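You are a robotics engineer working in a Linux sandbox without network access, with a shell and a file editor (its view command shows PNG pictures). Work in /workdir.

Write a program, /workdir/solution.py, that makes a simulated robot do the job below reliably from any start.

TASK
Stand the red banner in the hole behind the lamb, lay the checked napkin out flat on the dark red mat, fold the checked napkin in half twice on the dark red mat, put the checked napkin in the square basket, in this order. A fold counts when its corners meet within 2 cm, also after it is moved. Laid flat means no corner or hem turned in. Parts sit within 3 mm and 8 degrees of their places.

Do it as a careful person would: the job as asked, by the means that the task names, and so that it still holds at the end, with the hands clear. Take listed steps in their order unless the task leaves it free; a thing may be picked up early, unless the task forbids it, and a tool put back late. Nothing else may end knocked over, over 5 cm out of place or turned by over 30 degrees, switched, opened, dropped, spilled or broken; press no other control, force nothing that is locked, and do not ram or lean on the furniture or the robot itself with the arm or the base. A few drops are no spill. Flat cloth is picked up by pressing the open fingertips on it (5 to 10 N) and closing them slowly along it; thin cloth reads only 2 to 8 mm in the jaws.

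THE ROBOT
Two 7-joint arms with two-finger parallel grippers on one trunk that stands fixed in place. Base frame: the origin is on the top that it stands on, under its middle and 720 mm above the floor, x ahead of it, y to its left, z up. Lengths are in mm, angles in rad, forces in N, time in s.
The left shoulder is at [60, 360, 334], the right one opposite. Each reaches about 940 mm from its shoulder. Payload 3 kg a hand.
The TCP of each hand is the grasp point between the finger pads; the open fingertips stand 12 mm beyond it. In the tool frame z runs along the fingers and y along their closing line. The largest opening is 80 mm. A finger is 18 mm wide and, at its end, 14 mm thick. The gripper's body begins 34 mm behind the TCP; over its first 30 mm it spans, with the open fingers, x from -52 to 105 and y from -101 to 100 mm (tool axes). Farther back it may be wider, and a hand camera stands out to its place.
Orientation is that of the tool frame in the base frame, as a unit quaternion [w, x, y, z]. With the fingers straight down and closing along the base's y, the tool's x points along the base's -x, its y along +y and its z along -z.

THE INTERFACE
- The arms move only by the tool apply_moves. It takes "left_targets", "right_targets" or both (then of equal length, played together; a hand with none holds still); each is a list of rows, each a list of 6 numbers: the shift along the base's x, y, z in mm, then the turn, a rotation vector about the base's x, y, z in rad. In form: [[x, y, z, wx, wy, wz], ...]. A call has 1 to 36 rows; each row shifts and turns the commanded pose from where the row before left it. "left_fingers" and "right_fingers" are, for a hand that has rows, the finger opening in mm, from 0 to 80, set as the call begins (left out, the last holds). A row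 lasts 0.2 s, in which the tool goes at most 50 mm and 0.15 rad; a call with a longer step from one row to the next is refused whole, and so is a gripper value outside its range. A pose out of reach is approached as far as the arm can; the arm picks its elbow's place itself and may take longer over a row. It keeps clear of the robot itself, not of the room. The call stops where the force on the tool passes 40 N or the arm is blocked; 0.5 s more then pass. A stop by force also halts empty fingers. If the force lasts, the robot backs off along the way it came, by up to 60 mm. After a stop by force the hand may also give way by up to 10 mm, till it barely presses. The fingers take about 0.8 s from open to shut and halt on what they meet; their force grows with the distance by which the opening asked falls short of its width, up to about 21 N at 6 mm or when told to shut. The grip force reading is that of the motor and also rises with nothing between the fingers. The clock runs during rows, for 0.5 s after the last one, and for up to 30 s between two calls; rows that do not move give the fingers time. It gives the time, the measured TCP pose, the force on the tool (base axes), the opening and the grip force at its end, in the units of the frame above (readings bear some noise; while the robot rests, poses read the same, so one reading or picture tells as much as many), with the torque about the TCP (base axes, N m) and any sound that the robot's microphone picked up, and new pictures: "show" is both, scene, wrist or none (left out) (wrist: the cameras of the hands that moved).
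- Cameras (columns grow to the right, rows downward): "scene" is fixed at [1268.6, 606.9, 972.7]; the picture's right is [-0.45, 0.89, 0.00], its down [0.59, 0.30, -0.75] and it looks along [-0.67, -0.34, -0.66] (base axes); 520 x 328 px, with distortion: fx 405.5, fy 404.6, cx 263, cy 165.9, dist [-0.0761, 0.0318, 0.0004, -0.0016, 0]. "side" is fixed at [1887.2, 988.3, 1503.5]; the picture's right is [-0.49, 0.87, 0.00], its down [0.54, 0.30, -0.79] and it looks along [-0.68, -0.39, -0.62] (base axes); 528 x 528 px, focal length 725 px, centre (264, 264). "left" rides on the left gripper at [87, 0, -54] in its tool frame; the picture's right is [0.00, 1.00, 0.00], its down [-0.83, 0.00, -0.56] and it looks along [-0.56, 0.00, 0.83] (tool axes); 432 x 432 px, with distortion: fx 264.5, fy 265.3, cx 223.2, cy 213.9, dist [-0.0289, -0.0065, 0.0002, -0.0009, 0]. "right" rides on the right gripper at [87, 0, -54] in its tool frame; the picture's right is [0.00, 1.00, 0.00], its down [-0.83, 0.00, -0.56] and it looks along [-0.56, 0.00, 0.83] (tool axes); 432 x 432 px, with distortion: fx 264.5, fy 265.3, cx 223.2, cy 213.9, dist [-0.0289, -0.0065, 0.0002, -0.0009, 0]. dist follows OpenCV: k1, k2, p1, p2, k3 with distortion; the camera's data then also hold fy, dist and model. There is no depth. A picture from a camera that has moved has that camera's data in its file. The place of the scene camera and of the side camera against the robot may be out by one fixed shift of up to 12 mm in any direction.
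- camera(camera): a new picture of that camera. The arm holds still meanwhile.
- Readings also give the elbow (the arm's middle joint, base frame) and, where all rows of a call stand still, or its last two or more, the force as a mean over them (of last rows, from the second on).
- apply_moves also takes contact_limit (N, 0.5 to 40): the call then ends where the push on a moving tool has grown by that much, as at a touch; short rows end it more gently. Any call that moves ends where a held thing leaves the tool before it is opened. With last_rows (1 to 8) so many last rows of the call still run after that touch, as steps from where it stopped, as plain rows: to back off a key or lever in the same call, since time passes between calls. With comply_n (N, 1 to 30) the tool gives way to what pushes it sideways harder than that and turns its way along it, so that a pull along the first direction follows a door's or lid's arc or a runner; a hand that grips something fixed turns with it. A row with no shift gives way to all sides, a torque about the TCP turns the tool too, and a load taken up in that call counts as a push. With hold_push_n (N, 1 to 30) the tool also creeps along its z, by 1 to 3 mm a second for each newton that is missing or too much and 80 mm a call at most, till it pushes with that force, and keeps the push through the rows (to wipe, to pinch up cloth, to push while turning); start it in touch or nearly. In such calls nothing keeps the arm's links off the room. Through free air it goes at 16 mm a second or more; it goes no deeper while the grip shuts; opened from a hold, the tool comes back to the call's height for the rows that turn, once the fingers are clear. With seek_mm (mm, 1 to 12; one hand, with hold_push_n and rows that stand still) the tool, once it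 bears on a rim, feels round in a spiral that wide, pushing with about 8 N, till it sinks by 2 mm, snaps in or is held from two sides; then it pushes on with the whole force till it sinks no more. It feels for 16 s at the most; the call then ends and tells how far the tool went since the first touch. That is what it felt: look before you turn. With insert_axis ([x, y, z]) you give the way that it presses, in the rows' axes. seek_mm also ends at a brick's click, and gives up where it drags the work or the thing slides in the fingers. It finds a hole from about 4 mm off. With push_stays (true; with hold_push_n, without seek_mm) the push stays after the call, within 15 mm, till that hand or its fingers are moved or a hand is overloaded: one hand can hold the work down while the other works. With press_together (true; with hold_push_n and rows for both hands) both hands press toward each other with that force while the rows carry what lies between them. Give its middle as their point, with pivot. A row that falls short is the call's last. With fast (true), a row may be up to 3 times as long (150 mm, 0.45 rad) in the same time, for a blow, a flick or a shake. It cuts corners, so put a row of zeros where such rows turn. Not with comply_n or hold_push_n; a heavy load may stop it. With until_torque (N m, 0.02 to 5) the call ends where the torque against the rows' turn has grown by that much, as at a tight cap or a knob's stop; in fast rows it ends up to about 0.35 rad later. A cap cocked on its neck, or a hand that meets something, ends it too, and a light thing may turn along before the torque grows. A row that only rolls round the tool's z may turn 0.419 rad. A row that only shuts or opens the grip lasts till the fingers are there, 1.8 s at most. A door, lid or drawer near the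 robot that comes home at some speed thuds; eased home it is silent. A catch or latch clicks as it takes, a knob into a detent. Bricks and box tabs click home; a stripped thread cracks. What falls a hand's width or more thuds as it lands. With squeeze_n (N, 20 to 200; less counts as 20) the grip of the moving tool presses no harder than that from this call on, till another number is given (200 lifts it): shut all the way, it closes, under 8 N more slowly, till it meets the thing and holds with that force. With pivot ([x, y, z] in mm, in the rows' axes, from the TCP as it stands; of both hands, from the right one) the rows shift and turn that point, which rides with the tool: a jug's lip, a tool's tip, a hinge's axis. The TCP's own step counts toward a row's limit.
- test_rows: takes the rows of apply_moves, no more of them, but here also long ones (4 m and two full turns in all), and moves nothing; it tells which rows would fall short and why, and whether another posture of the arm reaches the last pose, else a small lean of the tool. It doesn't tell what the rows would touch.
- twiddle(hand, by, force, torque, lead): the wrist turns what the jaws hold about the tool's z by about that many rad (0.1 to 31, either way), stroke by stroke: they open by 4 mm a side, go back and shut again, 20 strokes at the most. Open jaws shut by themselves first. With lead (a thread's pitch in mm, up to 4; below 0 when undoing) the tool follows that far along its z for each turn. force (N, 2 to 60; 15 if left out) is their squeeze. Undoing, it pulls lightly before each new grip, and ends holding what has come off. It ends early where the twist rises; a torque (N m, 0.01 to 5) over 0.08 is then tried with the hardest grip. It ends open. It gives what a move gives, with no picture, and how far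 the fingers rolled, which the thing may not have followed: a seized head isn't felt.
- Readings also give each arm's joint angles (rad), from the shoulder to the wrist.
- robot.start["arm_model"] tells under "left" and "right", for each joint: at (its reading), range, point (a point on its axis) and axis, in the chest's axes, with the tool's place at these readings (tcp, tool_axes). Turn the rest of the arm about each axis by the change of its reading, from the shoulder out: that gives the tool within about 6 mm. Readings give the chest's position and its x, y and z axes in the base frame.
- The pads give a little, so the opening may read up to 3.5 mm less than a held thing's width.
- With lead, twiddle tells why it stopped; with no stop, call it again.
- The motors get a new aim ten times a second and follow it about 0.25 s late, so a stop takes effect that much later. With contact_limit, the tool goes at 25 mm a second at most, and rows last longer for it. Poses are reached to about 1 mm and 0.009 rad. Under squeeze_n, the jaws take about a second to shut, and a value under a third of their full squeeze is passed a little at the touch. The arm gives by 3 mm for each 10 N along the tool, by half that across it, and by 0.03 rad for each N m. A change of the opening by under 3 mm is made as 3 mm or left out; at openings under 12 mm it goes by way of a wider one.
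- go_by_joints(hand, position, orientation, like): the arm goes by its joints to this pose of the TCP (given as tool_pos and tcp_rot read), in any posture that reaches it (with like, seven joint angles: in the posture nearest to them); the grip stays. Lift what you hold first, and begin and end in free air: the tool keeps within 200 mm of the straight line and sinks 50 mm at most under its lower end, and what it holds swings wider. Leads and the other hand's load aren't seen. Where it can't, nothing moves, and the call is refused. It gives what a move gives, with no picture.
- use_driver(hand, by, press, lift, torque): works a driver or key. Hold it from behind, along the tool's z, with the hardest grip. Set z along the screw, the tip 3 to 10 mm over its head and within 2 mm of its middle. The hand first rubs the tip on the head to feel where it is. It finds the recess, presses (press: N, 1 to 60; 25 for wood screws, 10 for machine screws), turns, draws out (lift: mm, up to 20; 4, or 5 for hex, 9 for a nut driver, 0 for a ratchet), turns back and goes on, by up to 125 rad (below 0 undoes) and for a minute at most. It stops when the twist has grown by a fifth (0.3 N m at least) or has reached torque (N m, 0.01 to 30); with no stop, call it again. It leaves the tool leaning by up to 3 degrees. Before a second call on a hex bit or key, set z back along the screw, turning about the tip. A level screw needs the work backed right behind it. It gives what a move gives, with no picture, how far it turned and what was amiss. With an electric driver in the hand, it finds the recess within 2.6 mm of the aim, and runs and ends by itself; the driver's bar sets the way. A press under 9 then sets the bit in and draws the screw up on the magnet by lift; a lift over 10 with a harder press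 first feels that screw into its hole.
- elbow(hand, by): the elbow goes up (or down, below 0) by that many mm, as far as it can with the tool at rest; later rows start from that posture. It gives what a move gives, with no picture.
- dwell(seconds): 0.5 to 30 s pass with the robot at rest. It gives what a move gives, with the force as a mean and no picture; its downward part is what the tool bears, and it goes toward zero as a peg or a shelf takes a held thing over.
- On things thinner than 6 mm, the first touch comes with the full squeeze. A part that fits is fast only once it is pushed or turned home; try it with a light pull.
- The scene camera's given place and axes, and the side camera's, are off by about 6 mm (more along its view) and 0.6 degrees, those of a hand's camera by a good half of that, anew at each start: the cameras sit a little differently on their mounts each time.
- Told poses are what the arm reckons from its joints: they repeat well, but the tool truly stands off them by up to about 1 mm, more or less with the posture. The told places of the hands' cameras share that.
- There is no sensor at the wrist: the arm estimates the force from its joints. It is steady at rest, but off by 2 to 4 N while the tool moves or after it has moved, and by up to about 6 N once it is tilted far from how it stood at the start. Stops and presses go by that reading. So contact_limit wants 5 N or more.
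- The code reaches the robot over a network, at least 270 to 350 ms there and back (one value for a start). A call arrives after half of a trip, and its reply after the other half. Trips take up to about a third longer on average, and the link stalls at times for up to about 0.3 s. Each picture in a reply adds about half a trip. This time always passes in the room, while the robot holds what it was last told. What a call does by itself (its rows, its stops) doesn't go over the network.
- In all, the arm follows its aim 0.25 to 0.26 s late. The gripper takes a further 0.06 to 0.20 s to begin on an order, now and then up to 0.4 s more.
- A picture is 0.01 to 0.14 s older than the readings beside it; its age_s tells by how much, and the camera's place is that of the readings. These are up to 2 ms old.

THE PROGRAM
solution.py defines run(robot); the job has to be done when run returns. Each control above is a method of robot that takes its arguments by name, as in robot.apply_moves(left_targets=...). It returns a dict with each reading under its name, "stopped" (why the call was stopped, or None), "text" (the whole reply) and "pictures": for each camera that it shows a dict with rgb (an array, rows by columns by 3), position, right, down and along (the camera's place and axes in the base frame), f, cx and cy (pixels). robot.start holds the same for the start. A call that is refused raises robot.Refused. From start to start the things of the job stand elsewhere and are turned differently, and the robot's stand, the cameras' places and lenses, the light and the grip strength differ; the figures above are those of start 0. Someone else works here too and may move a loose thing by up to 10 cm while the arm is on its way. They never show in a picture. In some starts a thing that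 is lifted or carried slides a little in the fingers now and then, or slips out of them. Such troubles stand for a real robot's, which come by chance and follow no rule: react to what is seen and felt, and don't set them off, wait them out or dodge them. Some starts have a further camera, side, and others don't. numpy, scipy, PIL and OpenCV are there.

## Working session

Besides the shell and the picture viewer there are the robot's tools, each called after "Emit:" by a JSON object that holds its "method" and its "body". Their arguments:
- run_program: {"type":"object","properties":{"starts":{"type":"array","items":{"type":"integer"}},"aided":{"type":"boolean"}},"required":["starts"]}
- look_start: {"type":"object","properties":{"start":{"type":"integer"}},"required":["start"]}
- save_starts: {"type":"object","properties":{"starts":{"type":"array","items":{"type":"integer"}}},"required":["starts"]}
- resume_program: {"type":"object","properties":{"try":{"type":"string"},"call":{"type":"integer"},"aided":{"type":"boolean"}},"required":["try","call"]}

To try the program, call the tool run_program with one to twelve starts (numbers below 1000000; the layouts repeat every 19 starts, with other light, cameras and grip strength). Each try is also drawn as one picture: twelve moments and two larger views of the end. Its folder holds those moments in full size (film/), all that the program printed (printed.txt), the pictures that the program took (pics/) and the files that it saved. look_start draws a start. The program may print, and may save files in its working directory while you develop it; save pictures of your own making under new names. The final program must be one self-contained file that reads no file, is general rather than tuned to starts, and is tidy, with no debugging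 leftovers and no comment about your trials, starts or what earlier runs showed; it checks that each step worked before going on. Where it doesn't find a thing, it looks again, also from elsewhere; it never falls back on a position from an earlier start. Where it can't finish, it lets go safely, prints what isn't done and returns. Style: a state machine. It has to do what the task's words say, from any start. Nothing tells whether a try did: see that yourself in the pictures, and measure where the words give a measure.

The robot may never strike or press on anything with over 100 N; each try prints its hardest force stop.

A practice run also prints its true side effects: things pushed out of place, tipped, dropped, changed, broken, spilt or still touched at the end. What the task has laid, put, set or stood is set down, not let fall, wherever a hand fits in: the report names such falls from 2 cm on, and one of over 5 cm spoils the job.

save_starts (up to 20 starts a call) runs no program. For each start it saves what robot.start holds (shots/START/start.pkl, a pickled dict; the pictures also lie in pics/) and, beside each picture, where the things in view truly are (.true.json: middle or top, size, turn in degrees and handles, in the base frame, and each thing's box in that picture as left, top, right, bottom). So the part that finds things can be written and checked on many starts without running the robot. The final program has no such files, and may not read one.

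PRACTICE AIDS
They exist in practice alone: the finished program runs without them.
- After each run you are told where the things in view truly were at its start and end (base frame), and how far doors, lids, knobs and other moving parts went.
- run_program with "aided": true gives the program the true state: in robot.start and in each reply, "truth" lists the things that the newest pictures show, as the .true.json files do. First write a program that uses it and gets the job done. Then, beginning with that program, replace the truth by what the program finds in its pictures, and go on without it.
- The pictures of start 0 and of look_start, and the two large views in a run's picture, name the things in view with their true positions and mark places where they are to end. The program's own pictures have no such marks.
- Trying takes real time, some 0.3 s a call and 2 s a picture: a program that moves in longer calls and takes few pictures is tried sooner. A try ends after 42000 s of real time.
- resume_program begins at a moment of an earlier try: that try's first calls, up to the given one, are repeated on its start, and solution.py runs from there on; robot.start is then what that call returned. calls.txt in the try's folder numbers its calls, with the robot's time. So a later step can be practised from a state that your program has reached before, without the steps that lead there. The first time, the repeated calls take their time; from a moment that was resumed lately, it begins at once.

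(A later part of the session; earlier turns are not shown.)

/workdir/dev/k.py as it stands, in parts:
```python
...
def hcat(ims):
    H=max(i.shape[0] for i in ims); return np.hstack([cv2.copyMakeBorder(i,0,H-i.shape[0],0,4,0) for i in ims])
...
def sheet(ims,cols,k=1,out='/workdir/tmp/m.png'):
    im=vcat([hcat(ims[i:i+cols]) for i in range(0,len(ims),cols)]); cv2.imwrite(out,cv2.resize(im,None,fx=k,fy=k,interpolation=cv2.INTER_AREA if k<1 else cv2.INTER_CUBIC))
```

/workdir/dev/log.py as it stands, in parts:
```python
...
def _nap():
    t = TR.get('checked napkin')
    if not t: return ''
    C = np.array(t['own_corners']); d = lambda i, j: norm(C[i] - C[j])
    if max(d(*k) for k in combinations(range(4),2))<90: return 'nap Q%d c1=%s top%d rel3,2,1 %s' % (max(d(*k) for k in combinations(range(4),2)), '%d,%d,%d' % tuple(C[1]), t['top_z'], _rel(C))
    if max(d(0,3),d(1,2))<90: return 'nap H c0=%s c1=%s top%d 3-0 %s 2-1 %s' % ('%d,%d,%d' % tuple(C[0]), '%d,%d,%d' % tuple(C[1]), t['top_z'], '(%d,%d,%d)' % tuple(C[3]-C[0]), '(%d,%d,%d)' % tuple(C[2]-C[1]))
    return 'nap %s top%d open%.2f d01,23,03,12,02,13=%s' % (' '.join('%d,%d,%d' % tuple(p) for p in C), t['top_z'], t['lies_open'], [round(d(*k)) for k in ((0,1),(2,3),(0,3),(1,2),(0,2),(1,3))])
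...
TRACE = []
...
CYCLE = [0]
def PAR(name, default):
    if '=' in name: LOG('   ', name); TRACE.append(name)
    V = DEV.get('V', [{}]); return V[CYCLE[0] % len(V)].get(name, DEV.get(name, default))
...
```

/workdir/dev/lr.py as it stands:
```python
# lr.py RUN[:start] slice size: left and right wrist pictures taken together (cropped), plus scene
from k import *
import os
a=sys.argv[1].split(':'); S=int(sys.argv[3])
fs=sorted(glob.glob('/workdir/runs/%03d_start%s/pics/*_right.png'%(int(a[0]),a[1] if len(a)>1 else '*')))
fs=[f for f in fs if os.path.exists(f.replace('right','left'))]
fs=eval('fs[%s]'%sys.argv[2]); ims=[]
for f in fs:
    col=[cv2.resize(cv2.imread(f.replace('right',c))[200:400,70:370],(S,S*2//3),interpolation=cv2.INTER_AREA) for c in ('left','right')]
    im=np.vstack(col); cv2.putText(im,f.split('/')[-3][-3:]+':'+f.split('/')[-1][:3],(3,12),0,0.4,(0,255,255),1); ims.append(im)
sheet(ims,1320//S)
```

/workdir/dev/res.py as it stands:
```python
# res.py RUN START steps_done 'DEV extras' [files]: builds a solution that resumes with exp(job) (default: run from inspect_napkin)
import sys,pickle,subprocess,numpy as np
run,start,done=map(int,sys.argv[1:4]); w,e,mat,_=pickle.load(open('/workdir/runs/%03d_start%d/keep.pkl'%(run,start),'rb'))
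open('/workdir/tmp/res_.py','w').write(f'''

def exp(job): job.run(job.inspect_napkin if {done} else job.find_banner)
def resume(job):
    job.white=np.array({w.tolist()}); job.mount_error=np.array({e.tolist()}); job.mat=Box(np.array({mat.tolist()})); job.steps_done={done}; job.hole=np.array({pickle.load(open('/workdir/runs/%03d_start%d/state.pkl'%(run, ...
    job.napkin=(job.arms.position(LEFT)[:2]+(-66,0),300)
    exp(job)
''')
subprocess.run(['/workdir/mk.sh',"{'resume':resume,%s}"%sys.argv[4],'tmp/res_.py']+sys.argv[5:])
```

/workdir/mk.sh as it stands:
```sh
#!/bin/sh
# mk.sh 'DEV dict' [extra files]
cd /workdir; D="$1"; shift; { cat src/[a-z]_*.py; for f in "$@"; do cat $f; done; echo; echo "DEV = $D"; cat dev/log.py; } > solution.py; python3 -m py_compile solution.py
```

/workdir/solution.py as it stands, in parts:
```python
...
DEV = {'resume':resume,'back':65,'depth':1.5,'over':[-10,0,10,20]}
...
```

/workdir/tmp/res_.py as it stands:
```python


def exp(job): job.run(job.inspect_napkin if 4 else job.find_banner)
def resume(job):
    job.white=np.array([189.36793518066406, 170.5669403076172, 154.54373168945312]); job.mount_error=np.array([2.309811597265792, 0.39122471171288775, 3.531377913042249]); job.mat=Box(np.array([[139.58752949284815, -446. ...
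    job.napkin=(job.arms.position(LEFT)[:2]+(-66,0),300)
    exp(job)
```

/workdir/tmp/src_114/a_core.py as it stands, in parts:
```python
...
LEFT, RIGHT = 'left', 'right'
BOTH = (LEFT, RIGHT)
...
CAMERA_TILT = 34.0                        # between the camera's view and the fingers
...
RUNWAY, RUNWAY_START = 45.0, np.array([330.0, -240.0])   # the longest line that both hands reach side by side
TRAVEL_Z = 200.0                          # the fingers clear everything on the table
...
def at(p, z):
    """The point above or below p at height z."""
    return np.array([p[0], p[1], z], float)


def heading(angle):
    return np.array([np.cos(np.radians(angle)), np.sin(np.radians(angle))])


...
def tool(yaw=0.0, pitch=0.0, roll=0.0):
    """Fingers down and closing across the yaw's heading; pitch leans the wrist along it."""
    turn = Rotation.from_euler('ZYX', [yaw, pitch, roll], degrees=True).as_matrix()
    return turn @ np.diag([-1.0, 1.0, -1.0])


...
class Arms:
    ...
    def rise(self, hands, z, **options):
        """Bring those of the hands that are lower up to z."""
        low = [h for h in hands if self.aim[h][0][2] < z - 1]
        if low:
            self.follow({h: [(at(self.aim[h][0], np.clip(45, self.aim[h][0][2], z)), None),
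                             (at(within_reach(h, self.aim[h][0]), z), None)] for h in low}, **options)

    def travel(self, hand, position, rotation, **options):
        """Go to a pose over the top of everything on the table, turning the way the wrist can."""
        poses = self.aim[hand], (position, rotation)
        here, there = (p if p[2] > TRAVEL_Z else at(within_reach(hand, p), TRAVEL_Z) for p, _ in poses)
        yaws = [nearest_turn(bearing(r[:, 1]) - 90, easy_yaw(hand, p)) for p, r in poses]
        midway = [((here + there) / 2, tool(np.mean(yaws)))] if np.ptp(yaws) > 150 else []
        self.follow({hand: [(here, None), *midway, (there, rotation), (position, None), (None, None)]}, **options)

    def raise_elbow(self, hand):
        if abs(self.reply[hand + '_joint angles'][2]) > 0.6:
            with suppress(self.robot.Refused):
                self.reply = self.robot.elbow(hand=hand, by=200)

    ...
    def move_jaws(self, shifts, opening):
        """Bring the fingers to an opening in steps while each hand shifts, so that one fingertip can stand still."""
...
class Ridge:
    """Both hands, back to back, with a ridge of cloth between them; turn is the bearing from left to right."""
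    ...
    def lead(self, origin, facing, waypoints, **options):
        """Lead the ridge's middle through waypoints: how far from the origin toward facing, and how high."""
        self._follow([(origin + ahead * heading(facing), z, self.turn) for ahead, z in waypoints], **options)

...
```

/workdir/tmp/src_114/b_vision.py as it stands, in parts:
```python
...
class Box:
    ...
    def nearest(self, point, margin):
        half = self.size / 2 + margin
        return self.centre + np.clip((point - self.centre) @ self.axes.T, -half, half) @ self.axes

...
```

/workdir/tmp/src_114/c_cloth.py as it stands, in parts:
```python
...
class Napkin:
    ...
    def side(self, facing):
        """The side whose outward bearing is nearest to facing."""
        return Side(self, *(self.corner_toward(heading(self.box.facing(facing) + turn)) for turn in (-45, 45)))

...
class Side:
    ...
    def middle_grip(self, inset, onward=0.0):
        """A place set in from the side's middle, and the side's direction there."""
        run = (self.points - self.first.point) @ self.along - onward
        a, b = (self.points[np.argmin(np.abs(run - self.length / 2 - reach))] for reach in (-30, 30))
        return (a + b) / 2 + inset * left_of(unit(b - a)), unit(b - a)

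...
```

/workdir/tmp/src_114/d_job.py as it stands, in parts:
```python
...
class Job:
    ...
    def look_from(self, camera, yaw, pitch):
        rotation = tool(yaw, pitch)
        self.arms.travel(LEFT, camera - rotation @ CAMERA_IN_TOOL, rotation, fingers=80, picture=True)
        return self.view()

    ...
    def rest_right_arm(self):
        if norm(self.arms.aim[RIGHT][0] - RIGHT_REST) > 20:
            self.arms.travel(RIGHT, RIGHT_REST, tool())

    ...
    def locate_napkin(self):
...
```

View /workdir/start0/pics/000_scene.png

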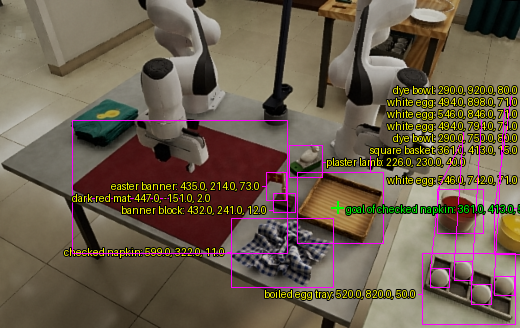

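```bash
cd /workdir; for d in runs/112_start* runs/106_start20[0-5]; do echo ${d##*start}; grep -E "^ +nap [0-9]" $d/log.txt | awk '{print "  ",$2,$3,$4,$5,$6,$7}' | uniq | head -5; done; cat runs/112_start2*/printed.txt | grep -oE "F[-0-9,]+= g[0-9.,]+" | tr '\n' ';'; cat dev/k.py
```

```text
208
   504,440,1 507,224,1 690,192,1 683,427,1 top45 open0.48
   559,66,5 350,-44,5 361,-277,12 592,-234,5 top30 open0.78
   628,113,5 334,102,13 335,-196,5 626,-188,5 top13 open1.00
   637,116,5 341,97,13 347,-200,5 642,-187,5 top13 open0.99
209
   504,440,1 507,224,1 690,192,1 683,427,1 top45 open0.48
   564,62,5 341,-39,21 363,-275,6 591,-236,5 top31 open0.77
   625,112,5 331,98,10 331,-197,5 626,-188,5 top13 open1.00
   634,116,5 337,96,10 342,-200,5 638,-187,5 top11 open1.00
   622,116,5 331,76,10 340,-183,5 639,-171,5 top28 open0.91
210
   504,440,1 507,224,1 690,192,1 683,427,1 top45 open0.48
   567,58,5 412,12,5 366,-278,9 597,-239,5 top29 open0.78
   627,111,5 333,106,5 332,-195,5 627,-186,5 top12 open1.00
   642,116,5 344,102,5 346,-197,5 642,-187,5 top10 open1.00
211
   504,440,1 507,224,1 690,192,1 683,427,1 top45 open0.48
   563,65,5 375,18,5 374,-272,7 601,-230,5 top34 open0.75
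   623,118,5 329,107,5 334,-192,5 627,-182,5 top12 open1.00
   637,120,5 339,103,5 345,-193,5 640,-184,5 top10 open1.00
212
   504,440,1 507,224,1 690,192,1 683,427,1 top45 open0.48
   539,74,5 409,-29,5 372,-283,5 598,-217,5 top29 open0.75
   637,106,5 356,87,26 333,-196,5 626,-193,5 top26 open0.99
   664,106,5 380,95,26 346,-184,5 643,-195,5 top26 open1.00
   664,106,5 371,106,21 346,-184,5 643,-195,5 top21 open1.00
213
   504,440,1 507,224,1 690,192,1 683,427,1 top45 open0.48
   553,64,5 434,-1,5 374,-283,5 598,-230,5 top28 open0.76
   626,107,5 335,98,16 333,-202,5 630,-188,5 top19 open0.97
   639,111,5 343,94,16 343,-203,5 641,-192,5 top16 open1.00
214
   504,440,1 507,224,1 690,192,1 683,427,1 top45 open0.48
   554,68,5 409,8,5 368,-278,5 594,-229,5 top43 open0.75
   625,114,5 335,103,11 333,-197,5 628,-186,5 top16 open1.00
   639,117,5 345,101,11 344,-198,5 641,-186,5 top16 open1.00
215
   504,640,1 507,424,1 690,392,1 683,627,1 top45 open0.48
   573,254,5 366,156,5 363,-83,7 598,-39,5 top32 open0.77
   626,120,5 330,118,8 331,-185,5 629,-172,5 top23 open0.98
   637,126,5 336,114,9 340,-186,5 639,-176,5 top9 open1.00
200
   504,440,1 507,224,1 690,192,1 683,427,1 top45 open0.48
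   550,65,5 384,7,5 369,-282,5 597,-231,5 top33 open0.72
   625,108,5 332,98,13 333,-199,7 627,-189,5 top13 open0.99
   636,112,5 339,93,13 345,-203,8 642,-191,5 top13 open1.00
201
   504,440,1 507,224,1 690,192,1 683,427,1 top45 open0.48
   559,66,5 375,15,5 370,-271,5 596,-231,5 top34 open0.74
   627,115,5 331,100,5 338,-196,5 632,-185,5 top13 open1.00
   637,119,5 339,96,5 350,-198,5 645,-184,5 top11 open1.00
202
   504,440,1 507,224,1 690,192,1 683,427,1 top45 open0.48
   560,57,5 358,-54,5 365,-283,6 592,-242,5 top29 open0.77
   624,107,5 330,94,10 335,-206,5 629,-193,5 top12 open1.00
   639,109,5 340,91,10 348,-207,5 643,-194,5 top10 open1.00
203
   504,440,1 507,224,1 690,192,1 683,427,1 top45 open0.48
   555,59,5 379,3,5 360,-270,7 600,-236,5 top34 open0.72
   628,104,5 334,95,5 339,-199,22 629,-195,5 top22 open0.99
   642,106,5 342,93,5 349,-198,23 639,-197,5 top23 open1.00
204
   504,440,1 507,224,1 690,192,1 683,427,1 top45 open0.48
   553,66,5 378,6,5 364,-278,5 597,-229,5 top34 open0.72
   627,109,5 332,96,5 337,-203,5 631,-191,5 top11 open0.98
   639,111,5 340,90,5 351,-207,5 646,-192,5 top11 open1.00
205
   504,440,1 507,224,1 690,192,1 683,427,1 top45 open0.48
   554,65,5 359,-66,5 367,-281,5 595,-232,5 top36 open0.76
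   629,107,5 334,99,12 334,-200,10 628,-192,5 top12 open0.99
   639,110,5 342,95,12 345,-202,10 641,-192,5 top12 open1.00
F4,4= g2.9,0.0;F5,3= g3.1,1.6;F4,4= g3.2,1.5;F4,0= g2.7,1.5;F5,4= g3.3,3.4;F5,4= g3.4,3.8;F4,1= g2.7,0.0;F3,1= g3.1,0.0;F2,1= g3.4,3.4;F5,2= g2.2,2.4;F3,1= g3.1,0.0;F3,1= g3.1,0.0;F2,2= g3.8,0.0;F1,0= g3.1,1.0;F2,0= g2.9,0.0;import pickle,glob,sys
for f in sorted(glob.glob('/workdir/src/[a-z]_*.py')): exec(open(f).read())
np.set_printoptions(precision=1,suppress=True,linewidth=200)
class K:
    def __init__(s,run,start):
        s.white,s.err,mat,s.keep=pickle.load(open('/workdir/runs/%03d_start%d/keep.pkl'%(run,start),'rb')); s.mat=None if mat is None else Box(mat)
    def reps(s,state): return [q for n,st,q in s.keep if st==state and 'left' in q['pictures']]
    def views(s,state): return [View(q,s.white,s.err) for q in s.reps(state)]
    def call(s,c): return [View(q,s.white,s.err) for n,st,q in s.keep if n==c][0]
def starts(run): return sorted(int(f.split('start')[1].split('/')[0]) for f in glob.glob('/workdir/runs/%03d_*/keep.pkl'%run))
def thing(q,name):
    for t in q.get('truth',[]):
        if t['name']==name and 'centre' in t: return t
def hcat(ims):
    H=max(i.shape[0] for i in ims); return np.hstack([cv2.copyMakeBorder(i,0,H-i.shape[0],0,4,0) for i in ims])
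def vcat(ims):
    W=max(i.shape[1] for i in ims); return np.vstack([cv2.copyMakeBorder(i,0,4,0,W-i.shape[1],0) for i in ims])
def u8(rgb,t=None):
    im=np.ascontiguousarray(np.clip(rgb*160,0,255).astype(np.uint8)[...,::-1])
    if t is not None: cv2.putText(im,str(t),(3,14),0,0.5,(0,255,255),1)
    return im
def sheet(ims,cols,k=1,out='/workdir/tmp/m.png'):
    im=vcat([hcat(ims[i:i+cols]) for i in range(0,len(ims),cols)]); cv2.imwrite(out,cv2.resize(im,None,fx=k,fy=k,interpolation=cv2.INTER_AREA if k<1 else cv2.INTER_CUBIC))
```

```bash
cd /workdir/dev; python3 iv.py 112:208,211,212,213,214 165 :8
```

```text
(no output)
```

View /workdir/tmp/m.png

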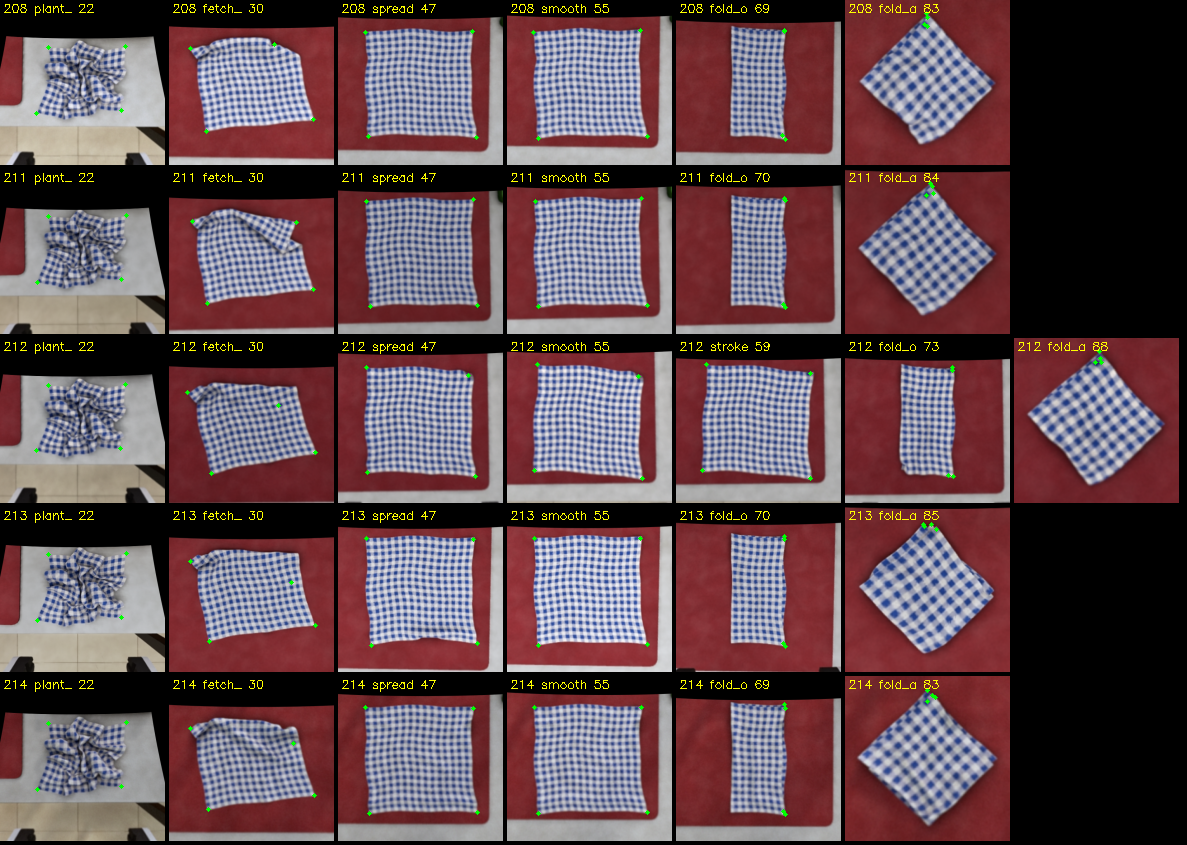

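```bash
cd /workdir; cat > dev/x38.py <<'E'

def peek(self, point, yaw, dist=170, pitch=-22):
    tilt = np.radians(CAMERA_TILT - pitch)
    return self.look_from(point + dist * at(-np.sin(tilt + 0.2) * heading(yaw), np.cos(tilt + 0.2)), yaw, pitch)
def exp(self):
    STATE[0]='x'; self.napkin=self.locate_napkin(); print(_nap())
    c=self.napkin.side(RUNWAY).middle_grip(15)[0]
    for yaw in (-45,-100,10):
        try: peek(self, at(c,10), yaw)
        except Setback as e: print(e)
E
python3 dev/res.py 112 214 4 "" dev/x38.py; grep -n "nip_corners after" runs/112_start21[134]/log.txt
```

```text
runs/112_start211/log.txt:120:== nip_corners after call 84
runs/112_start211/log.txt:182:== nip_corners after call 127
runs/112_start213/log.txt:121:== nip_corners after call 85
runs/112_start213/log.txt:219:== nip_corners after call 153
runs/112_start214/log.txt:120:== nip_corners after call 83
runs/112_start214/log.txt:175:== nip_corners after call 120
```

Emit:
{"method": "resume_program", "body": {"try": "112_start214", "call": 83, "aided": true}}

```text
start 214: the program ran to its end; ended at 297 s after 4 calls; force stops 0; side effects: none; picture: runs/115_start214/film.png
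truly, at the start (base frame, mm): plaster lamb middle [269.0, 225.0, 40.0], turned 163.0 degrees; easter banner middle [439.0, 226.0, 73.0], turned -88.0 degrees; checked napkin middle [599.0, 322.0, 11.0], its own corners [[504.0, 440.0, 1.0], [507.0, 224.0, 1.0], [690.0, 192.0, 1.0], [683.0, 427.0, 1.0]], 48% lying open; dark red mat top [398.0, -149.0, 4.0], turned -90.0 degrees; square basket top [361.0, 413.0, 5.0], turned -90.0 degrees; square basket middle [361.0, 413.0, 15.0], turned -90.0 degrees; banner block middle [438.0, 254.0, 12.0], turned -88.0 degrees; dark red mat middle [398.0, -149.0, 2.0], turned -90.0 degrees; white egg middle [546.0, 742.0, 71.0], turned 0.0 degrees; white egg middle [494.0, 794.0, 71.0], turned 0.0 degrees; dye bowl middle [290.0, 750.0, 80.0], turned 0.0 degrees
truly, at the end (base frame, mm): plaster lamb middle [269.0, 225.0, 40.0], turned 163.0 degrees; easter banner middle [333.0, 196.0, 71.0], turned -38.0 degrees; checked napkin middle [457.0, -128.0, 8.0], its own corners [[359.0, -119.0, 5.0], [356.0, -124.0, 14.0], [348.0, -131.0, 7.0], [365.0, -132.0, 6.0]], 28% lying open; dark red mat top [398.0, -149.0, 4.0], turned -90.0 degrees; square basket top [361.0, 413.0, 5.0], turned -90.0 degrees; dark red mat middle [398.0, -149.0, 2.0], turned -90.0 degrees; small t-shirt middle [369.0, -584.0, 52.0], its own corners (two of the hem, then the upper outer ends) [[479.0, -559.0, 55.0], [476.0, -634.0, 49.0], [397.0, -651.0, 51.0], [400.0, -521.0, 52.0]], the middle of its top edge [480.0, -582.0, 51.0], 29% lying open; folded t-shirt middle [376.0, -582.0, 31.0], turned -89.0 degrees; folded t-shirt middle [387.0, -589.0, 10.0], turned -91.0 degrees; banner block middle [437.0, 252.0, 12.0], turned -87.0 degrees
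nap Q17 c1=356,-124,14 top23 rel3,2,1 (-5,-13,1)(-16,-1,2)(-6,-1,9)
t=296 real 13
```

```bash
cd /workdir; python3 dev/res.py 112 211 4 "" dev/x38.py
```

```text
(no output)
```

Emit:
{"method": "resume_program", "body": {"try": "112_start211", "call": 84, "aided": true}}

```text
start 211: the program ran to its end; ended at 279 s after 4 calls; force stops 0; side effects: none; picture: runs/116_start211/film.png
truly, at the start (base frame, mm): plaster lamb middle [277.0, 204.0, 40.0], turned -178.0 degrees; easter banner middle [411.0, 214.0, 73.0], turned -78.0 degrees; checked napkin middle [599.0, 322.0, 11.0], its own corners [[504.0, 440.0, 1.0], [507.0, 224.0, 1.0], [690.0, 192.0, 1.0], [683.0, 427.0, 1.0]], 48% lying open; dark red mat top [414.0, -145.0, 4.0], turned -89.0 degrees; square basket top [361.0, 413.0, 5.0], turned -90.0 degrees; square basket middle [361.0, 413.0, 15.0], turned -90.0 degrees; white egg middle [546.0, 742.0, 71.0], turned 0.0 degrees; dark red mat middle [414.0, -145.0, 2.0], turned -89.0 degrees; banner block middle [406.0, 241.0, 12.0], turned -78.0 degrees; boiled egg tray middle [520.0, 820.0, 50.0], turned 90.0 degrees
truly, at the end (base frame, mm): plaster lamb middle [277.0, 204.0, 40.0], turned -177.0 degrees; easter banner middle [345.0, 192.0, 71.0], turned -31.0 degrees; checked napkin middle [452.0, -129.0, 10.0], its own corners [[359.0, -122.0, 5.0], [348.0, -125.0, 6.0], [344.0, -128.0, 5.0], [362.0, -134.0, 5.0]], 28% lying open; dark red mat top [414.0, -145.0, 4.0], turned -89.0 degrees; square basket top [361.0, 413.0, 5.0], turned -90.0 degrees; dark red mat middle [414.0, -145.0, 2.0], turned -89.0 degrees; small t-shirt middle [369.0, -584.0, 52.0], its own corners (two of the hem, then the upper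 outer ends) [[479.0, -559.0, 55.0], [476.0, -634.0, 49.0], [397.0, -651.0, 51.0], [400.0, -521.0, 52.0]], the middle of its top edge [480.0, -582.0, 51.0], 29% lying open; folded t-shirt middle [376.0, -582.0, 31.0], turned -89.0 degrees; folded t-shirt middle [387.0, -589.0, 10.0], turned -91.0 degrees; banner block middle [405.0, 240.0, 12.0], turned -78.0 degrees
nap Q18 c1=348,-125,6 top31 rel3,2,1 (-6,-11,0)(-15,6,0)(-10,6,1)
t=278 real 12
```

```bash
cd /workdir/dev; cat > pk.py <<'E'
# pk.py RUN,RUN.. slice [width] [cols]: upper parts of left pictures
from k import *
ims=[]; W=int((sys.argv+[0,0])[3] or 432)
for r in sys.argv[1].split(','):
  for d in sorted(glob.glob('/workdir/runs/%03d_start*'%int(r))):
    for f in eval('sorted(glob.glob(d+"/pics/*_left.png"))[%s]'%sys.argv[2]):
        im=cv2.resize(cv2.imread(f)[60:290],None,fx=W/432,fy=W/432,interpolation=cv2.INTER_AREA); cv2.putText(im,d[-3:]+':'+f.split('/')[-1][:3],(3,12),0,0.4,(0,255,255),1); ims.append(im)
sheet(ims,int((sys.argv+[0,0])[4] or 1320//W))
E
python3 pk.py 115,116 -3:
```

```text
(no output)
```

View /workdir/tmp/m.png

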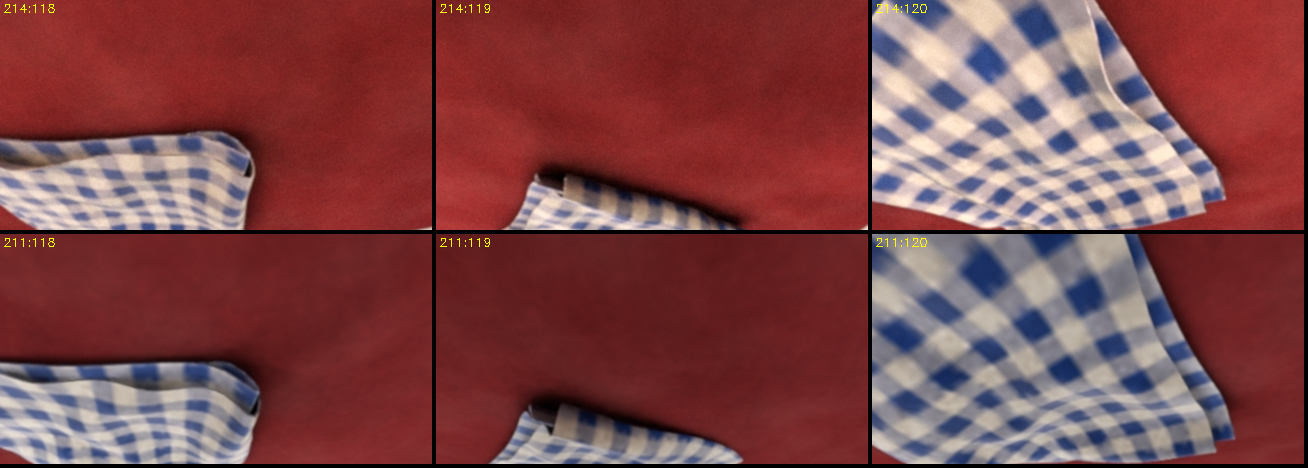

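```bash
cd /workdir/dev; sed -i 's/\[60:290\]/[eval(os.environ.get("CROP","slice(100,330)"))]/; s/^from k import \*/from k import *\nimport os/' pk.py; CROP="slice(150,400)" python3 pk.py 115,116 -3:; ls ../runs/115_start214/pics/ | tail -8; cat ../runs/115_start214/log.txt
```

```text
117_left.json
117_left.png
118_left.json
118_left.png
119_left.json
119_left.png
120_left.json
120_left.png
  #1 t282 l [509.7, -125.4, 211.8] F[-1, 1, 2] w79.6 j0.4 
      plaster lamb [269.0, 225.0, 40.0] 163.0 0 [0.0, 80.0]
      easter banner [333.0, 196.0, 71.0] -38.0 3 [1.0, 141.0]
      nap Q17 c1=356,-124,14 top23 rel3,2,1 (-5,-13,1)(-16,-1,2)(-6,-1,9)
      dark red mat [398.0, -149.0, 2.0] -90.0 0 [0.0, 4.0]
      banner block [437.0, 252.0, 12.0] -87.0 0 [0.0, 24.0]
  #2 t286 l [460.1, -45.4, 57.5] F[-2, 2, 1] w79.6 j-0.1 
  #3 t290 l [509.3, -29.8, 57.6] F[2, -1, 2] w79.6 j0.7 
  #4 t296 l [444.2, -94.4, 57.1] F[-1, 2, 0] w79.6 j-0.0 
```

View /workdir/tmp/m.png

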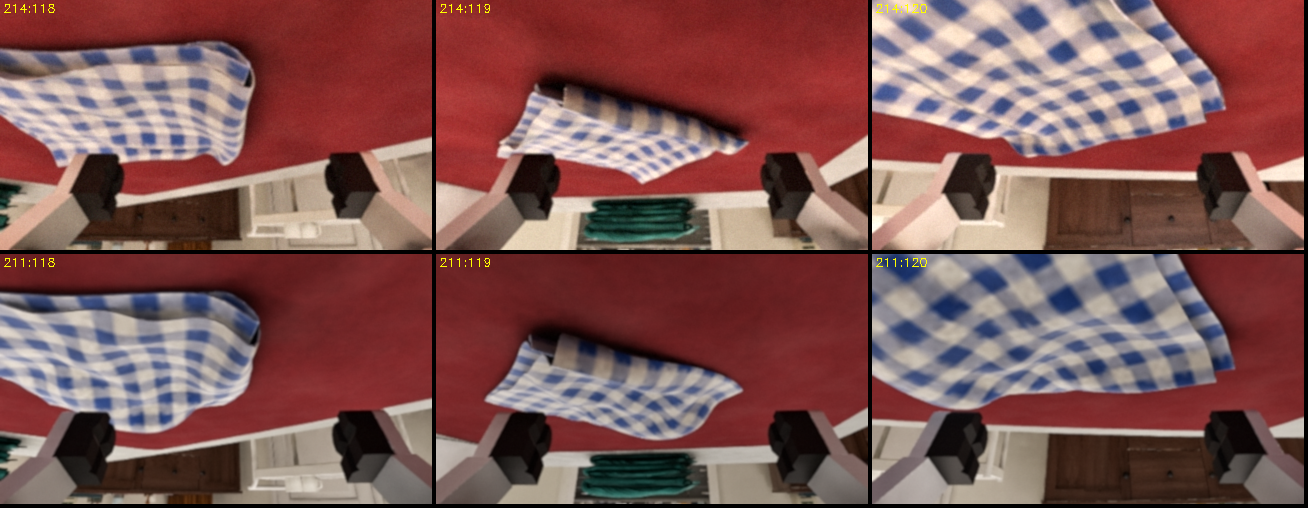

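```bash
cd /workdir; for d in runs/101_start* runs/106_start*; do echo -n "${d##*start}: "; sed 's/.*smoo//' $d/printed.txt | tr '\n' ' ' | cut -c1-220; echo; done; sed -n '/def tow/,/^def run/p' tmp/src_106/d_job.py; sed -n '/def fold_again/,/^def run/p' tmp/src_070/d_job.py
```

```text
190:  [1.00] fold [0.52/10,12] fold [0.28/29] s29=0.28/29 n10=0.27/13 s21=0.26/27 n0=0.25/16 s15=0.26/21 n0=0.26/16 tow_ [0.26/16] t=377 real 542 

191: check_basket: the napkin does not lie folded in the basket shake_out_napkin: no corner of the napkin can be reached shake_out_napkin: no corner of the napkin can be reached shake_out_napkin: no corner of the napkin can b

192: check_basket: the napkin does not lie folded in the basket shake_out_napkin: no corner of the napkin can be reached shake_out_napkin: no corner of the napkin can be reached shake_out_napkin: no corner of the napkin can b

193: check_basket: the napkin does not lie folded in the basket shake_out_napkin: stopped in row 4 (left hand): the held thing left the tool Giving up: inspect_napkin does not succeed. Not done: lay the napkin out flat on the

194: check_basket: the napkin does not lie folded in the basket shake_out_napkin: the left hand holds no cloth Giving up: inspect_napkin does not succeed. Not done: lay the napkin out flat on the mat. Not done: fold the napki

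195: check_basket: the napkin does not lie folded in the basket shake_out_napkin: no corner of the napkin can be reached shake_out_napkin: no corner of the napkin can be reached shake_out_napkin: no corner of the napkin can b

196:  [1.00] fold [0.52/6,10] fold [0.26/16] s0=0.26/39 n0=0.26/42 s0=0.26/42 n0=0.25/43 tow_ [0.25/43] t=362 real 644 

197: check_basket: the napkin does not lie folded in the basket  [1.00] fold [0.53/9,13] fold [0.27/16] s0=0.19/27 n0=0.20/27 s0=0.20/27 n0=0.19/33 tow_ [0.19/33] [0.19/33] t=373 real 652 

198:  [1.00] fold [0.53/7,9] fold [0.28/21] s19=0.28/21 n0=0.26/10 s19=0.26/24 n0=0.25/11 s0=0.25/11 n0=0.25/13 tow_ [0.25/13] t=371 real 663 

199:  [1.00] fold [0.52/7,11] fold [0.26/20] s13=0.26/30 n9=0.26/27 s9=0.26/27 n12=0.25/29 tow_ [0.25/29] t=366 real 658 

200: check_basket: the napkin does not lie folded in the basket  [1.00] fold [0.53/10,10] fold [0.27/20] s20=0.27/20 n0=0.26/16 s0=0.22/26 n0=0.22/24 s0=0.22/24 n0=0.21/22 tow_ [0.21/22] [0.21/22] t=375 real 656 

201:  [1.00] fold [0.52/6,12] fold [0.27/17] s19=0.26/24 n0=0.25/25 s0=0.25/25 n0=0.26/21 tow_ [0.26/21] t=371 real 678 

202:  [1.00] fold [0.53/8,10] fold [0.27/14] s16=0.27/14 n0=0.26/18 s0=0.26/9 n0=0.25/9 s0=0.25/9 n0=0.26/10 tow_ [0.26/10] t=365 real 628 

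203: fold_once: the left hand fell short of its aim  [1.00] fold [0.36/9,24] t=221 real 285 

204:  [1.00] fold [0.53/5,11] fold [0.28/22] s25=0.26/33 n20=0.25/22 s20=0.25/22 n14=0.24/17 tow_ [0.24/17] t=362 real 627 

205:  [1.00] fold [0.52/11,11] fold [0.28/22] s20=0.28/22 n0=0.27/13 s18=0.26/35 n0=0.24/25 s0=0.24/25 n0=0.25/25 tow_ [0.25/25] t=359 real 626 

206: fold_again: the left hand fell short of its aim check_basket: the napkin does not lie folded in the basket  [1.00] fold [0.52/4,10] fold [0.52/4,10] fold [0.28/24] s23=0.28/24 n9=0.27/10 s16=0.22/26 n0=0.21/10 s0=0.21/10

207: check_basket: the napkin does not lie folded in the basket  [1.00] fold [0.52/8,11] fold [0.26/25] s25=0.26/25 n16=0.26/17 s0=0.23/33 n0=0.21/31 s0=0.21/31 n0=0.21/30 tow_ [0.21/30] [0.21/30] t=389 real 687 

    def tow_to_basket(self):
        """Take the four corners together, tow the napkin round the banner's block and draw it in over the rim."""
        arms = self.arms
        basket = self.basket = self.search('the basket', find_basket)
        course = self.napkin.box.yaw + 135
        place = self.napkin.corner_toward(heading(course)).point
        napkin = self.look_at_corner(place, course + 180, arms.travel)
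        if np.ptp(napkin.tips(course) @ heading(course + 90)) > 16:
            napkin = self.nip_corners(napkin, course, course + 180)
        start = napkin.nose(course, PAR('nose',72)) + 9 * heading(course)
        self.gather(start, tool(course + 180))
        arms.rise([LEFT], 26, step=4, picture=True)
        self.check_holding([LEFT])
        goal, entry = basket.centre + (PAR('gx',-54), -28) @ basket.axes, basket.yaw + 21

        def before(distance):
            return goal + distance * heading(entry)

        gate = before(262)
        lane = [start, start + (-10, 30), start + (10, 60), start + (70, 70), (LANE_X - 40, start[1] + 80),
                (LANE_X, start[1] + 140), (LANE_X, gate[1] - 60), (LANE_X - 20, gate[1]), gate + (30, 8), gate]
        arms.follow({LEFT: [(at(p, 26), tool(course + 180)) for p, course in towing(lane, course)]}, step=16)
        self.check_holding([LEFT])
        descent = (((228, 70), (155, 70), (108, 62), (60, 50), (20, 36), (0, 20)), ((235, 30), (212, 52), (140, 52), (100, 46), (50, 40), (20, 32), (0, 20)))[PAR('low',0)]
        arms.follow({LEFT: [(at(before(distance), z), tool(entry, 5)) for distance, z in descent]}, step=10)
        arms.set_fingers([LEFT], 44)
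        arms.go(LEFT, at(before(10), 60), step=15)
        place, course = before(-20), basket.yaw + 207
        self.pat_corners(place, course, entry)
        napkin = self.look_at_corner(place, entry, arms.go)
        for _ in range(PAR('n',2)):
            napkin = self.nip_corners(napkin, course, entry)
        return self.check_basket

    def pat_corners(self, place, course, yaw):
        """Pat down the four corners that the grip has left standing, from behind toward their tips."""
        arms, rotation, level = self.arms, tool(yaw, 5), self.ground(place)
        arms.follow({LEFT: [(at(place - 45 * heading(course), 66), rotation)] * 3}, fingers=14)
        pats = (45, 25), (45, 17), (45, 45), (28, 45), (28, 25), (28, 17), (28, 36), (20, 36), (10, 17), (10, 17), (14, 42)
        arms.follow({LEFT: [(at(place - behind * heading(course), level + z), None) for behind, z in pats]},
                    step=[4 if z < 20 else 12 for _, z in pats])

    def nip_corners(self, napkin, course, yaw):
        """Push the tips of the four corners onto one another from both sides; returns the new outline."""
        axes, across = np.array([heading(course), heading(course + 90)]), heading(course + 90)
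        ahead, aside = (napkin.tips(course) @ axes.T).T
        PAR('s%d=' % np.ptp(aside) + _short(), 0)
        line = min(ahead.max() - 8, ahead.min() - 2)
        left, right = max(aside + ahead - line), min(aside - ahead + line)
        place = (line, (left + right) / 2) @ axes
        if self.basket.holds(place):
            place = self.basket.nearest(place, (-41, -60))
        self.pinch({LEFT: (place, tool(yaw, 5))}, np.clip(left - right + 14, 46, 46 if self.basket.holds(place) else 70), self.ground(place), depth=-0.3)
        with suppress(Slipped):
            self.arms.set_fingers([LEFT], 30)
        self.arms.go(LEFT, at(place, 48), step=15)
        napkin = self.look_at_corner(place, yaw, self.arms.go)
        PAR('n%d=' % np.ptp(napkin.tips(course) @ across) + _short(), 0)
        return napkin

    def check_basket(self):
        self.basket = self.search('the basket', find_basket, first=self.basket.centre)
        self.napkin = (self.basket.centre, BASKET_SIDE)
        napkin = self.napkin = self.locate_napkin()
        if not (self.basket.holds(napkin.outline, 12) and napkin.is_folded(2)):
            raise Setback('the napkin does not lie folded in the basket')
        self.steps_done = 5
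        return None


def run(robot):
    def fold_again(self):
        """Lift the strip by the middles of its long sides and lay it down doubled."""
        grips = [self.napkin.side(90).middle_grip(10), self.napkin.side(270).middle_grip(14, 4)]
        ridge = self.pinch_ridge(grips, 46, pitches=(-6, -26))
        place = self.work_place()
        self.lay_doubled(ridge, place - (90, 0), 0)
        self.arms.rise(BOTH, TRAVEL_Z, step=25)
        self.napkin, self.trailing = (place + (15, 0), 220), 180
        return self.inspect_napkin

    def tow_to_basket(self):
        """Tow the napkin by its last crease, so that its layers stay together, and draw it in over the rim."""
        arms = self.arms
        self.basket = self.search('the basket', find_basket)
        place, along = self.napkin.side(0).middle_grip(14, 12)
        inward = left_of(along)
        self.pinch({LEFT: (place, tool(bearing(along) - 180))}, 48, level=6, depth=1, shift=at(24 * inward, 0))
        arms.rise([LEFT], 26, step=4)
        self.check_holding([LEFT])
        start = arms.aim[LEFT][0][:2]

        def beside(ahead, aside=0):
            return self.basket.centre + (ahead, aside - 12) @ self.basket.axes

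        lane = [start, start + (40, 5), (LANE_X - 20, start[1] + 50), (LANE_X, start[1] + 120),
                (LANE_X, beside(290)[1]), (LANE_X - 20, beside(290, 50)[1]), beside(235, 55), beside(200, 20)]
        arms.follow({LEFT: [(at(p, 26), tool(course - 90)) for p, course in towing(lane, bearing(-inward))]}, step=16)
        self.check_holding([LEFT])
        entry = (144, 88, 0), (90, 88, 0), (50, 75, 0), (15, 58, 5), (-15, 45, 10), (-43, 34, 14)
        arms.follow({LEFT: [(at(beside(ahead), z), tool(self.basket.yaw + 90, 0, roll)) for ahead, z, roll in entry]},
                    step=10)
        arms.set_fingers([LEFT], 24)
        arms.go(LEFT, at(beside(-50), 90), tool(self.basket.yaw + 90, 0, 20), step=15)
        return self.check_basket

    def check_basket(self):
        view = self.look_down(self.basket.centre, 300, 0, 18)
        self.napkin = find_napkin(view, self.basket, 8)
        self.steps_done = 5
        return None


def run(robot):
```

```bash
cd /workdir; cat > dev/x39.py <<'E'

def exp(self):
    arms = self.arms; STATE[0]='x'
    def say(tag):
        self.rest_right_arm(); self.napkin=self.locate_napkin(); print(tag,*TRACE,_nap()[4:].replace('rel3,2,1',''),self.napkin.box.size.round()); TRACE.clear()
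    say('start'); facing=45
    root=self.mat.nearest(RUNWAY_START,-45)+225*heading(45)
    for k,v in enumerate(DEV['V']):
        CYCLE[0]=k; ridge=Ridge(arms,124,-45,-22.7); o,back=PAR('o',44),PAR('b',10)
        print('edge at %.0f' % ((self.napkin.side(45).middle_grip(0)[0]-root)@heading(45)), end=' ')
        mid=root+(o/2-back)*heading(45)
        try:
            for hand,yaw in ((LEFT,-45),(RIGHT,135)):
                arms.travel(hand,at(mid-63*heading(yaw),TRAVEL_Z),tool(yaw,-22.7),fingers=o); arms.raise_elbow(hand)
            ridge.lead(mid,facing,[(0,55),(0,PAR('z',22)),(0,PAR('z',22))],step=[30,5,5],picture=True)
            arms.move_jaws({h: at(-(o/2-back+PAR('e',0))*heading(facing), 0) for h in BOTH}, 0)
            ridge.lead(root,facing,[(5,34)],step=6,picture=True); print('g%.1f,%.1f' % tuple(map(arms.opening, BOTH)), end=' ')
            ridge.lead(root,facing,[(20,58),(40,36),(50,24),(60,22)],step=[8,8,8,4])
        except Setback as e: print(e)
        arms.move_jaws({h: at(10*heading(facing), 0) for h in BOTH}, 28); arms.rise(BOTH,200,step=25)
        root=root+60*heading(45); self.napkin=(root-70*heading(45),220)
        say(str(v))
E
python3 dev/res.py 112 214 4 "'V':[{},{},{'b':18,'o':50}]" dev/x39.py
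```

```text
(no output)
```

Emit:
{"method": "resume_program", "body": {"try": "112_start214", "call": 83, "aided": true}}

```text
start 214: the program ran to its end; ended at 399 s after 43 calls; force stops 0; side effects: none; picture: runs/117_start214/film.png
truly, at the start (base frame, mm): plaster lamb middle [269.0, 225.0, 40.0], turned 163.0 degrees; easter banner middle [439.0, 226.0, 73.0], turned -88.0 degrees; checked napkin middle [599.0, 322.0, 11.0], its own corners [[504.0, 440.0, 1.0], [507.0, 224.0, 1.0], [690.0, 192.0, 1.0], [683.0, 427.0, 1.0]], 48% lying open; dark red mat top [398.0, -149.0, 4.0], turned -90.0 degrees; square basket top [361.0, 413.0, 5.0], turned -90.0 degrees; square basket middle [361.0, 413.0, 15.0], turned -90.0 degrees; banner block middle [438.0, 254.0, 12.0], turned -88.0 degrees; dark red mat middle [398.0, -149.0, 2.0], turned -90.0 degrees; white egg middle [546.0, 742.0, 71.0], turned 0.0 degrees; white egg middle [494.0, 794.0, 71.0], turned 0.0 degrees; dye bowl middle [290.0, 750.0, 80.0], turned 0.0 degrees
truly, at the end (base frame, mm): plaster lamb middle [268.0, 225.0, 40.0], turned 163.0 degrees; easter banner middle [334.0, 197.0, 71.0], turned -36.0 degrees; checked napkin middle [591.0, -7.0, 8.0], its own corners [[486.0, -12.0, 5.0], [491.0, -10.0, 13.0], [486.0, -15.0, 7.0], [497.0, -20.0, 6.0]], 27% lying open; dark red mat top [398.0, -149.0, 4.0], turned -90.0 degrees; square basket top [361.0, 413.0, 5.0], turned -90.0 degrees; small t-shirt middle [369.0, -584.0, 52.0], its own corners (two of the hem, then the upper outer ends) [[479.0, -559.0, 55.0], [476.0, -634.0, 49.0], [397.0, -651.0, 51.0], [400.0, -521.0, 52.0]], the middle of its top edge [480.0, -582.0, 51.0], 29% lying open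; folded t-shirt middle [376.0, -582.0, 31.0], turned -89.0 degrees; folded t-shirt middle [387.0, -589.0, 10.0], turned -91.0 degrees; dark red mat middle [398.0, -149.0, 2.0], turned -90.0 degrees; banner block middle [437.0, 252.0, 12.0], turned -87.0 degrees
start Q17 c1=356,-124,14 top23  (-5,-13,1)(-16,-1,2)(-6,-1,9) [154. 160.]
edge at 20 g2.2,2.2 {} Q17 c1=397,-88,13 top23  (-3,-14,1)(-8,2,2)(-1,2,8) [156. 160.]
edge at 16 g2.2,2.6 {} Q18 c1=440,-45,14 top23  (-4,-13,1)(-7,3,1)(0,3,9) [157. 160.]
edge at 17 g1.8,2.6 {'b': 18, 'o': 50} Q13 c1=491,-10,13 top23  (2,-13,1)(-2,-2,2)(5,-2,8) [154. 155.]
t=398 real 217
```

```bash
cd /workdir; python3 dev/res.py 112 211 4 "'V':[{},{},{'b':18,'o':50}]" dev/x39.py
```

```text
(no output)
```

Emit:
{"method": "resume_program", "body": {"try": "112_start211", "call": 84, "aided": true}}

```text
start 211: the program ran to its end; ended at 376 s after 43 calls; force stops 0; side effects: none; picture: runs/118_start211/film.png
truly, at the start (base frame, mm): plaster lamb middle [277.0, 204.0, 40.0], turned -178.0 degrees; easter banner middle [411.0, 214.0, 73.0], turned -78.0 degrees; checked napkin middle [599.0, 322.0, 11.0], its own corners [[504.0, 440.0, 1.0], [507.0, 224.0, 1.0], [690.0, 192.0, 1.0], [683.0, 427.0, 1.0]], 48% lying open; dark red mat top [414.0, -145.0, 4.0], turned -89.0 degrees; square basket top [361.0, 413.0, 5.0], turned -90.0 degrees; square basket middle [361.0, 413.0, 15.0], turned -90.0 degrees; white egg middle [546.0, 742.0, 71.0], turned 0.0 degrees; dark red mat middle [414.0, -145.0, 2.0], turned -89.0 degrees; banner block middle [406.0, 241.0, 12.0], turned -78.0 degrees; boiled egg tray middle [520.0, 820.0, 50.0], turned 90.0 degrees
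truly, at the end (base frame, mm): plaster lamb middle [277.0, 204.0, 40.0], turned -177.0 degrees; easter banner middle [345.0, 192.0, 71.0], turned -31.0 degrees; checked napkin middle [559.0, -2.0, 7.0], its own corners [[463.0, 23.0, 5.0], [460.0, 34.0, 6.0], [458.0, 32.0, 6.0], [470.0, 17.0, 6.0]], 28% lying open; dark red mat top [414.0, -145.0, 4.0], turned -89.0 degrees; square basket top [361.0, 413.0, 5.0], turned -90.0 degrees; small t-shirt middle [369.0, -584.0, 52.0], its own corners (two of the hem, then the upper outer ends) [[479.0, -559.0, 55.0], [476.0, -634.0, 49.0], [397.0, -651.0, 51.0], [400.0, -521.0, 52.0]], the middle of its top edge [480.0, -582.0, 51.0], 29% lying open; folded t-shirt middle [376.0, -582.0, 31.0], turned -89.0 degrees; folded t-shirt middle [387.0, -589.0, 10.0], turned -91.0 degrees; dark red mat middle [414.0, -145.0, 2.0], turned -89.0 degrees; banner block middle [405.0, 240.0, 12.0], turned -78.0 degrees
start Q18 c1=348,-125,6 top31  (-6,-11,0)(-15,6,0)(-10,6,1) [160. 151.]
edge at 16 g1.9,0.0 {} Q19 c1=376,-56,6 top19  (1,-7,1)(3,11,1)(7,11,1) [163. 162.]
edge at -2 g1.9,0.0 {} Q19 c1=417,-4,6 top19  (1,-7,1)(6,11,1)(8,11,1) [164. 162.]
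edge at -4 g1.9,0.0 {'b': 18, 'o': 50} Q19 c1=460,34,6 top19  (1,-9,1)(3,10,1)(6,10,1) [163. 161.]
t=375 real 172
```

```bash
cd /workdir/dev; python3 lr.py 117 :2 320; cp ../tmp/m.png ../tmp/a.png; python3 lr.py 118 :2 320; python3 -c "
from k import *
cv2.imwrite('/workdir/tmp/m.png',hcat([cv2.imread('/workdir/tmp/a.png'),cv2.imread('/workdir/tmp/m.png')]))"
```

```text
(no output)
```

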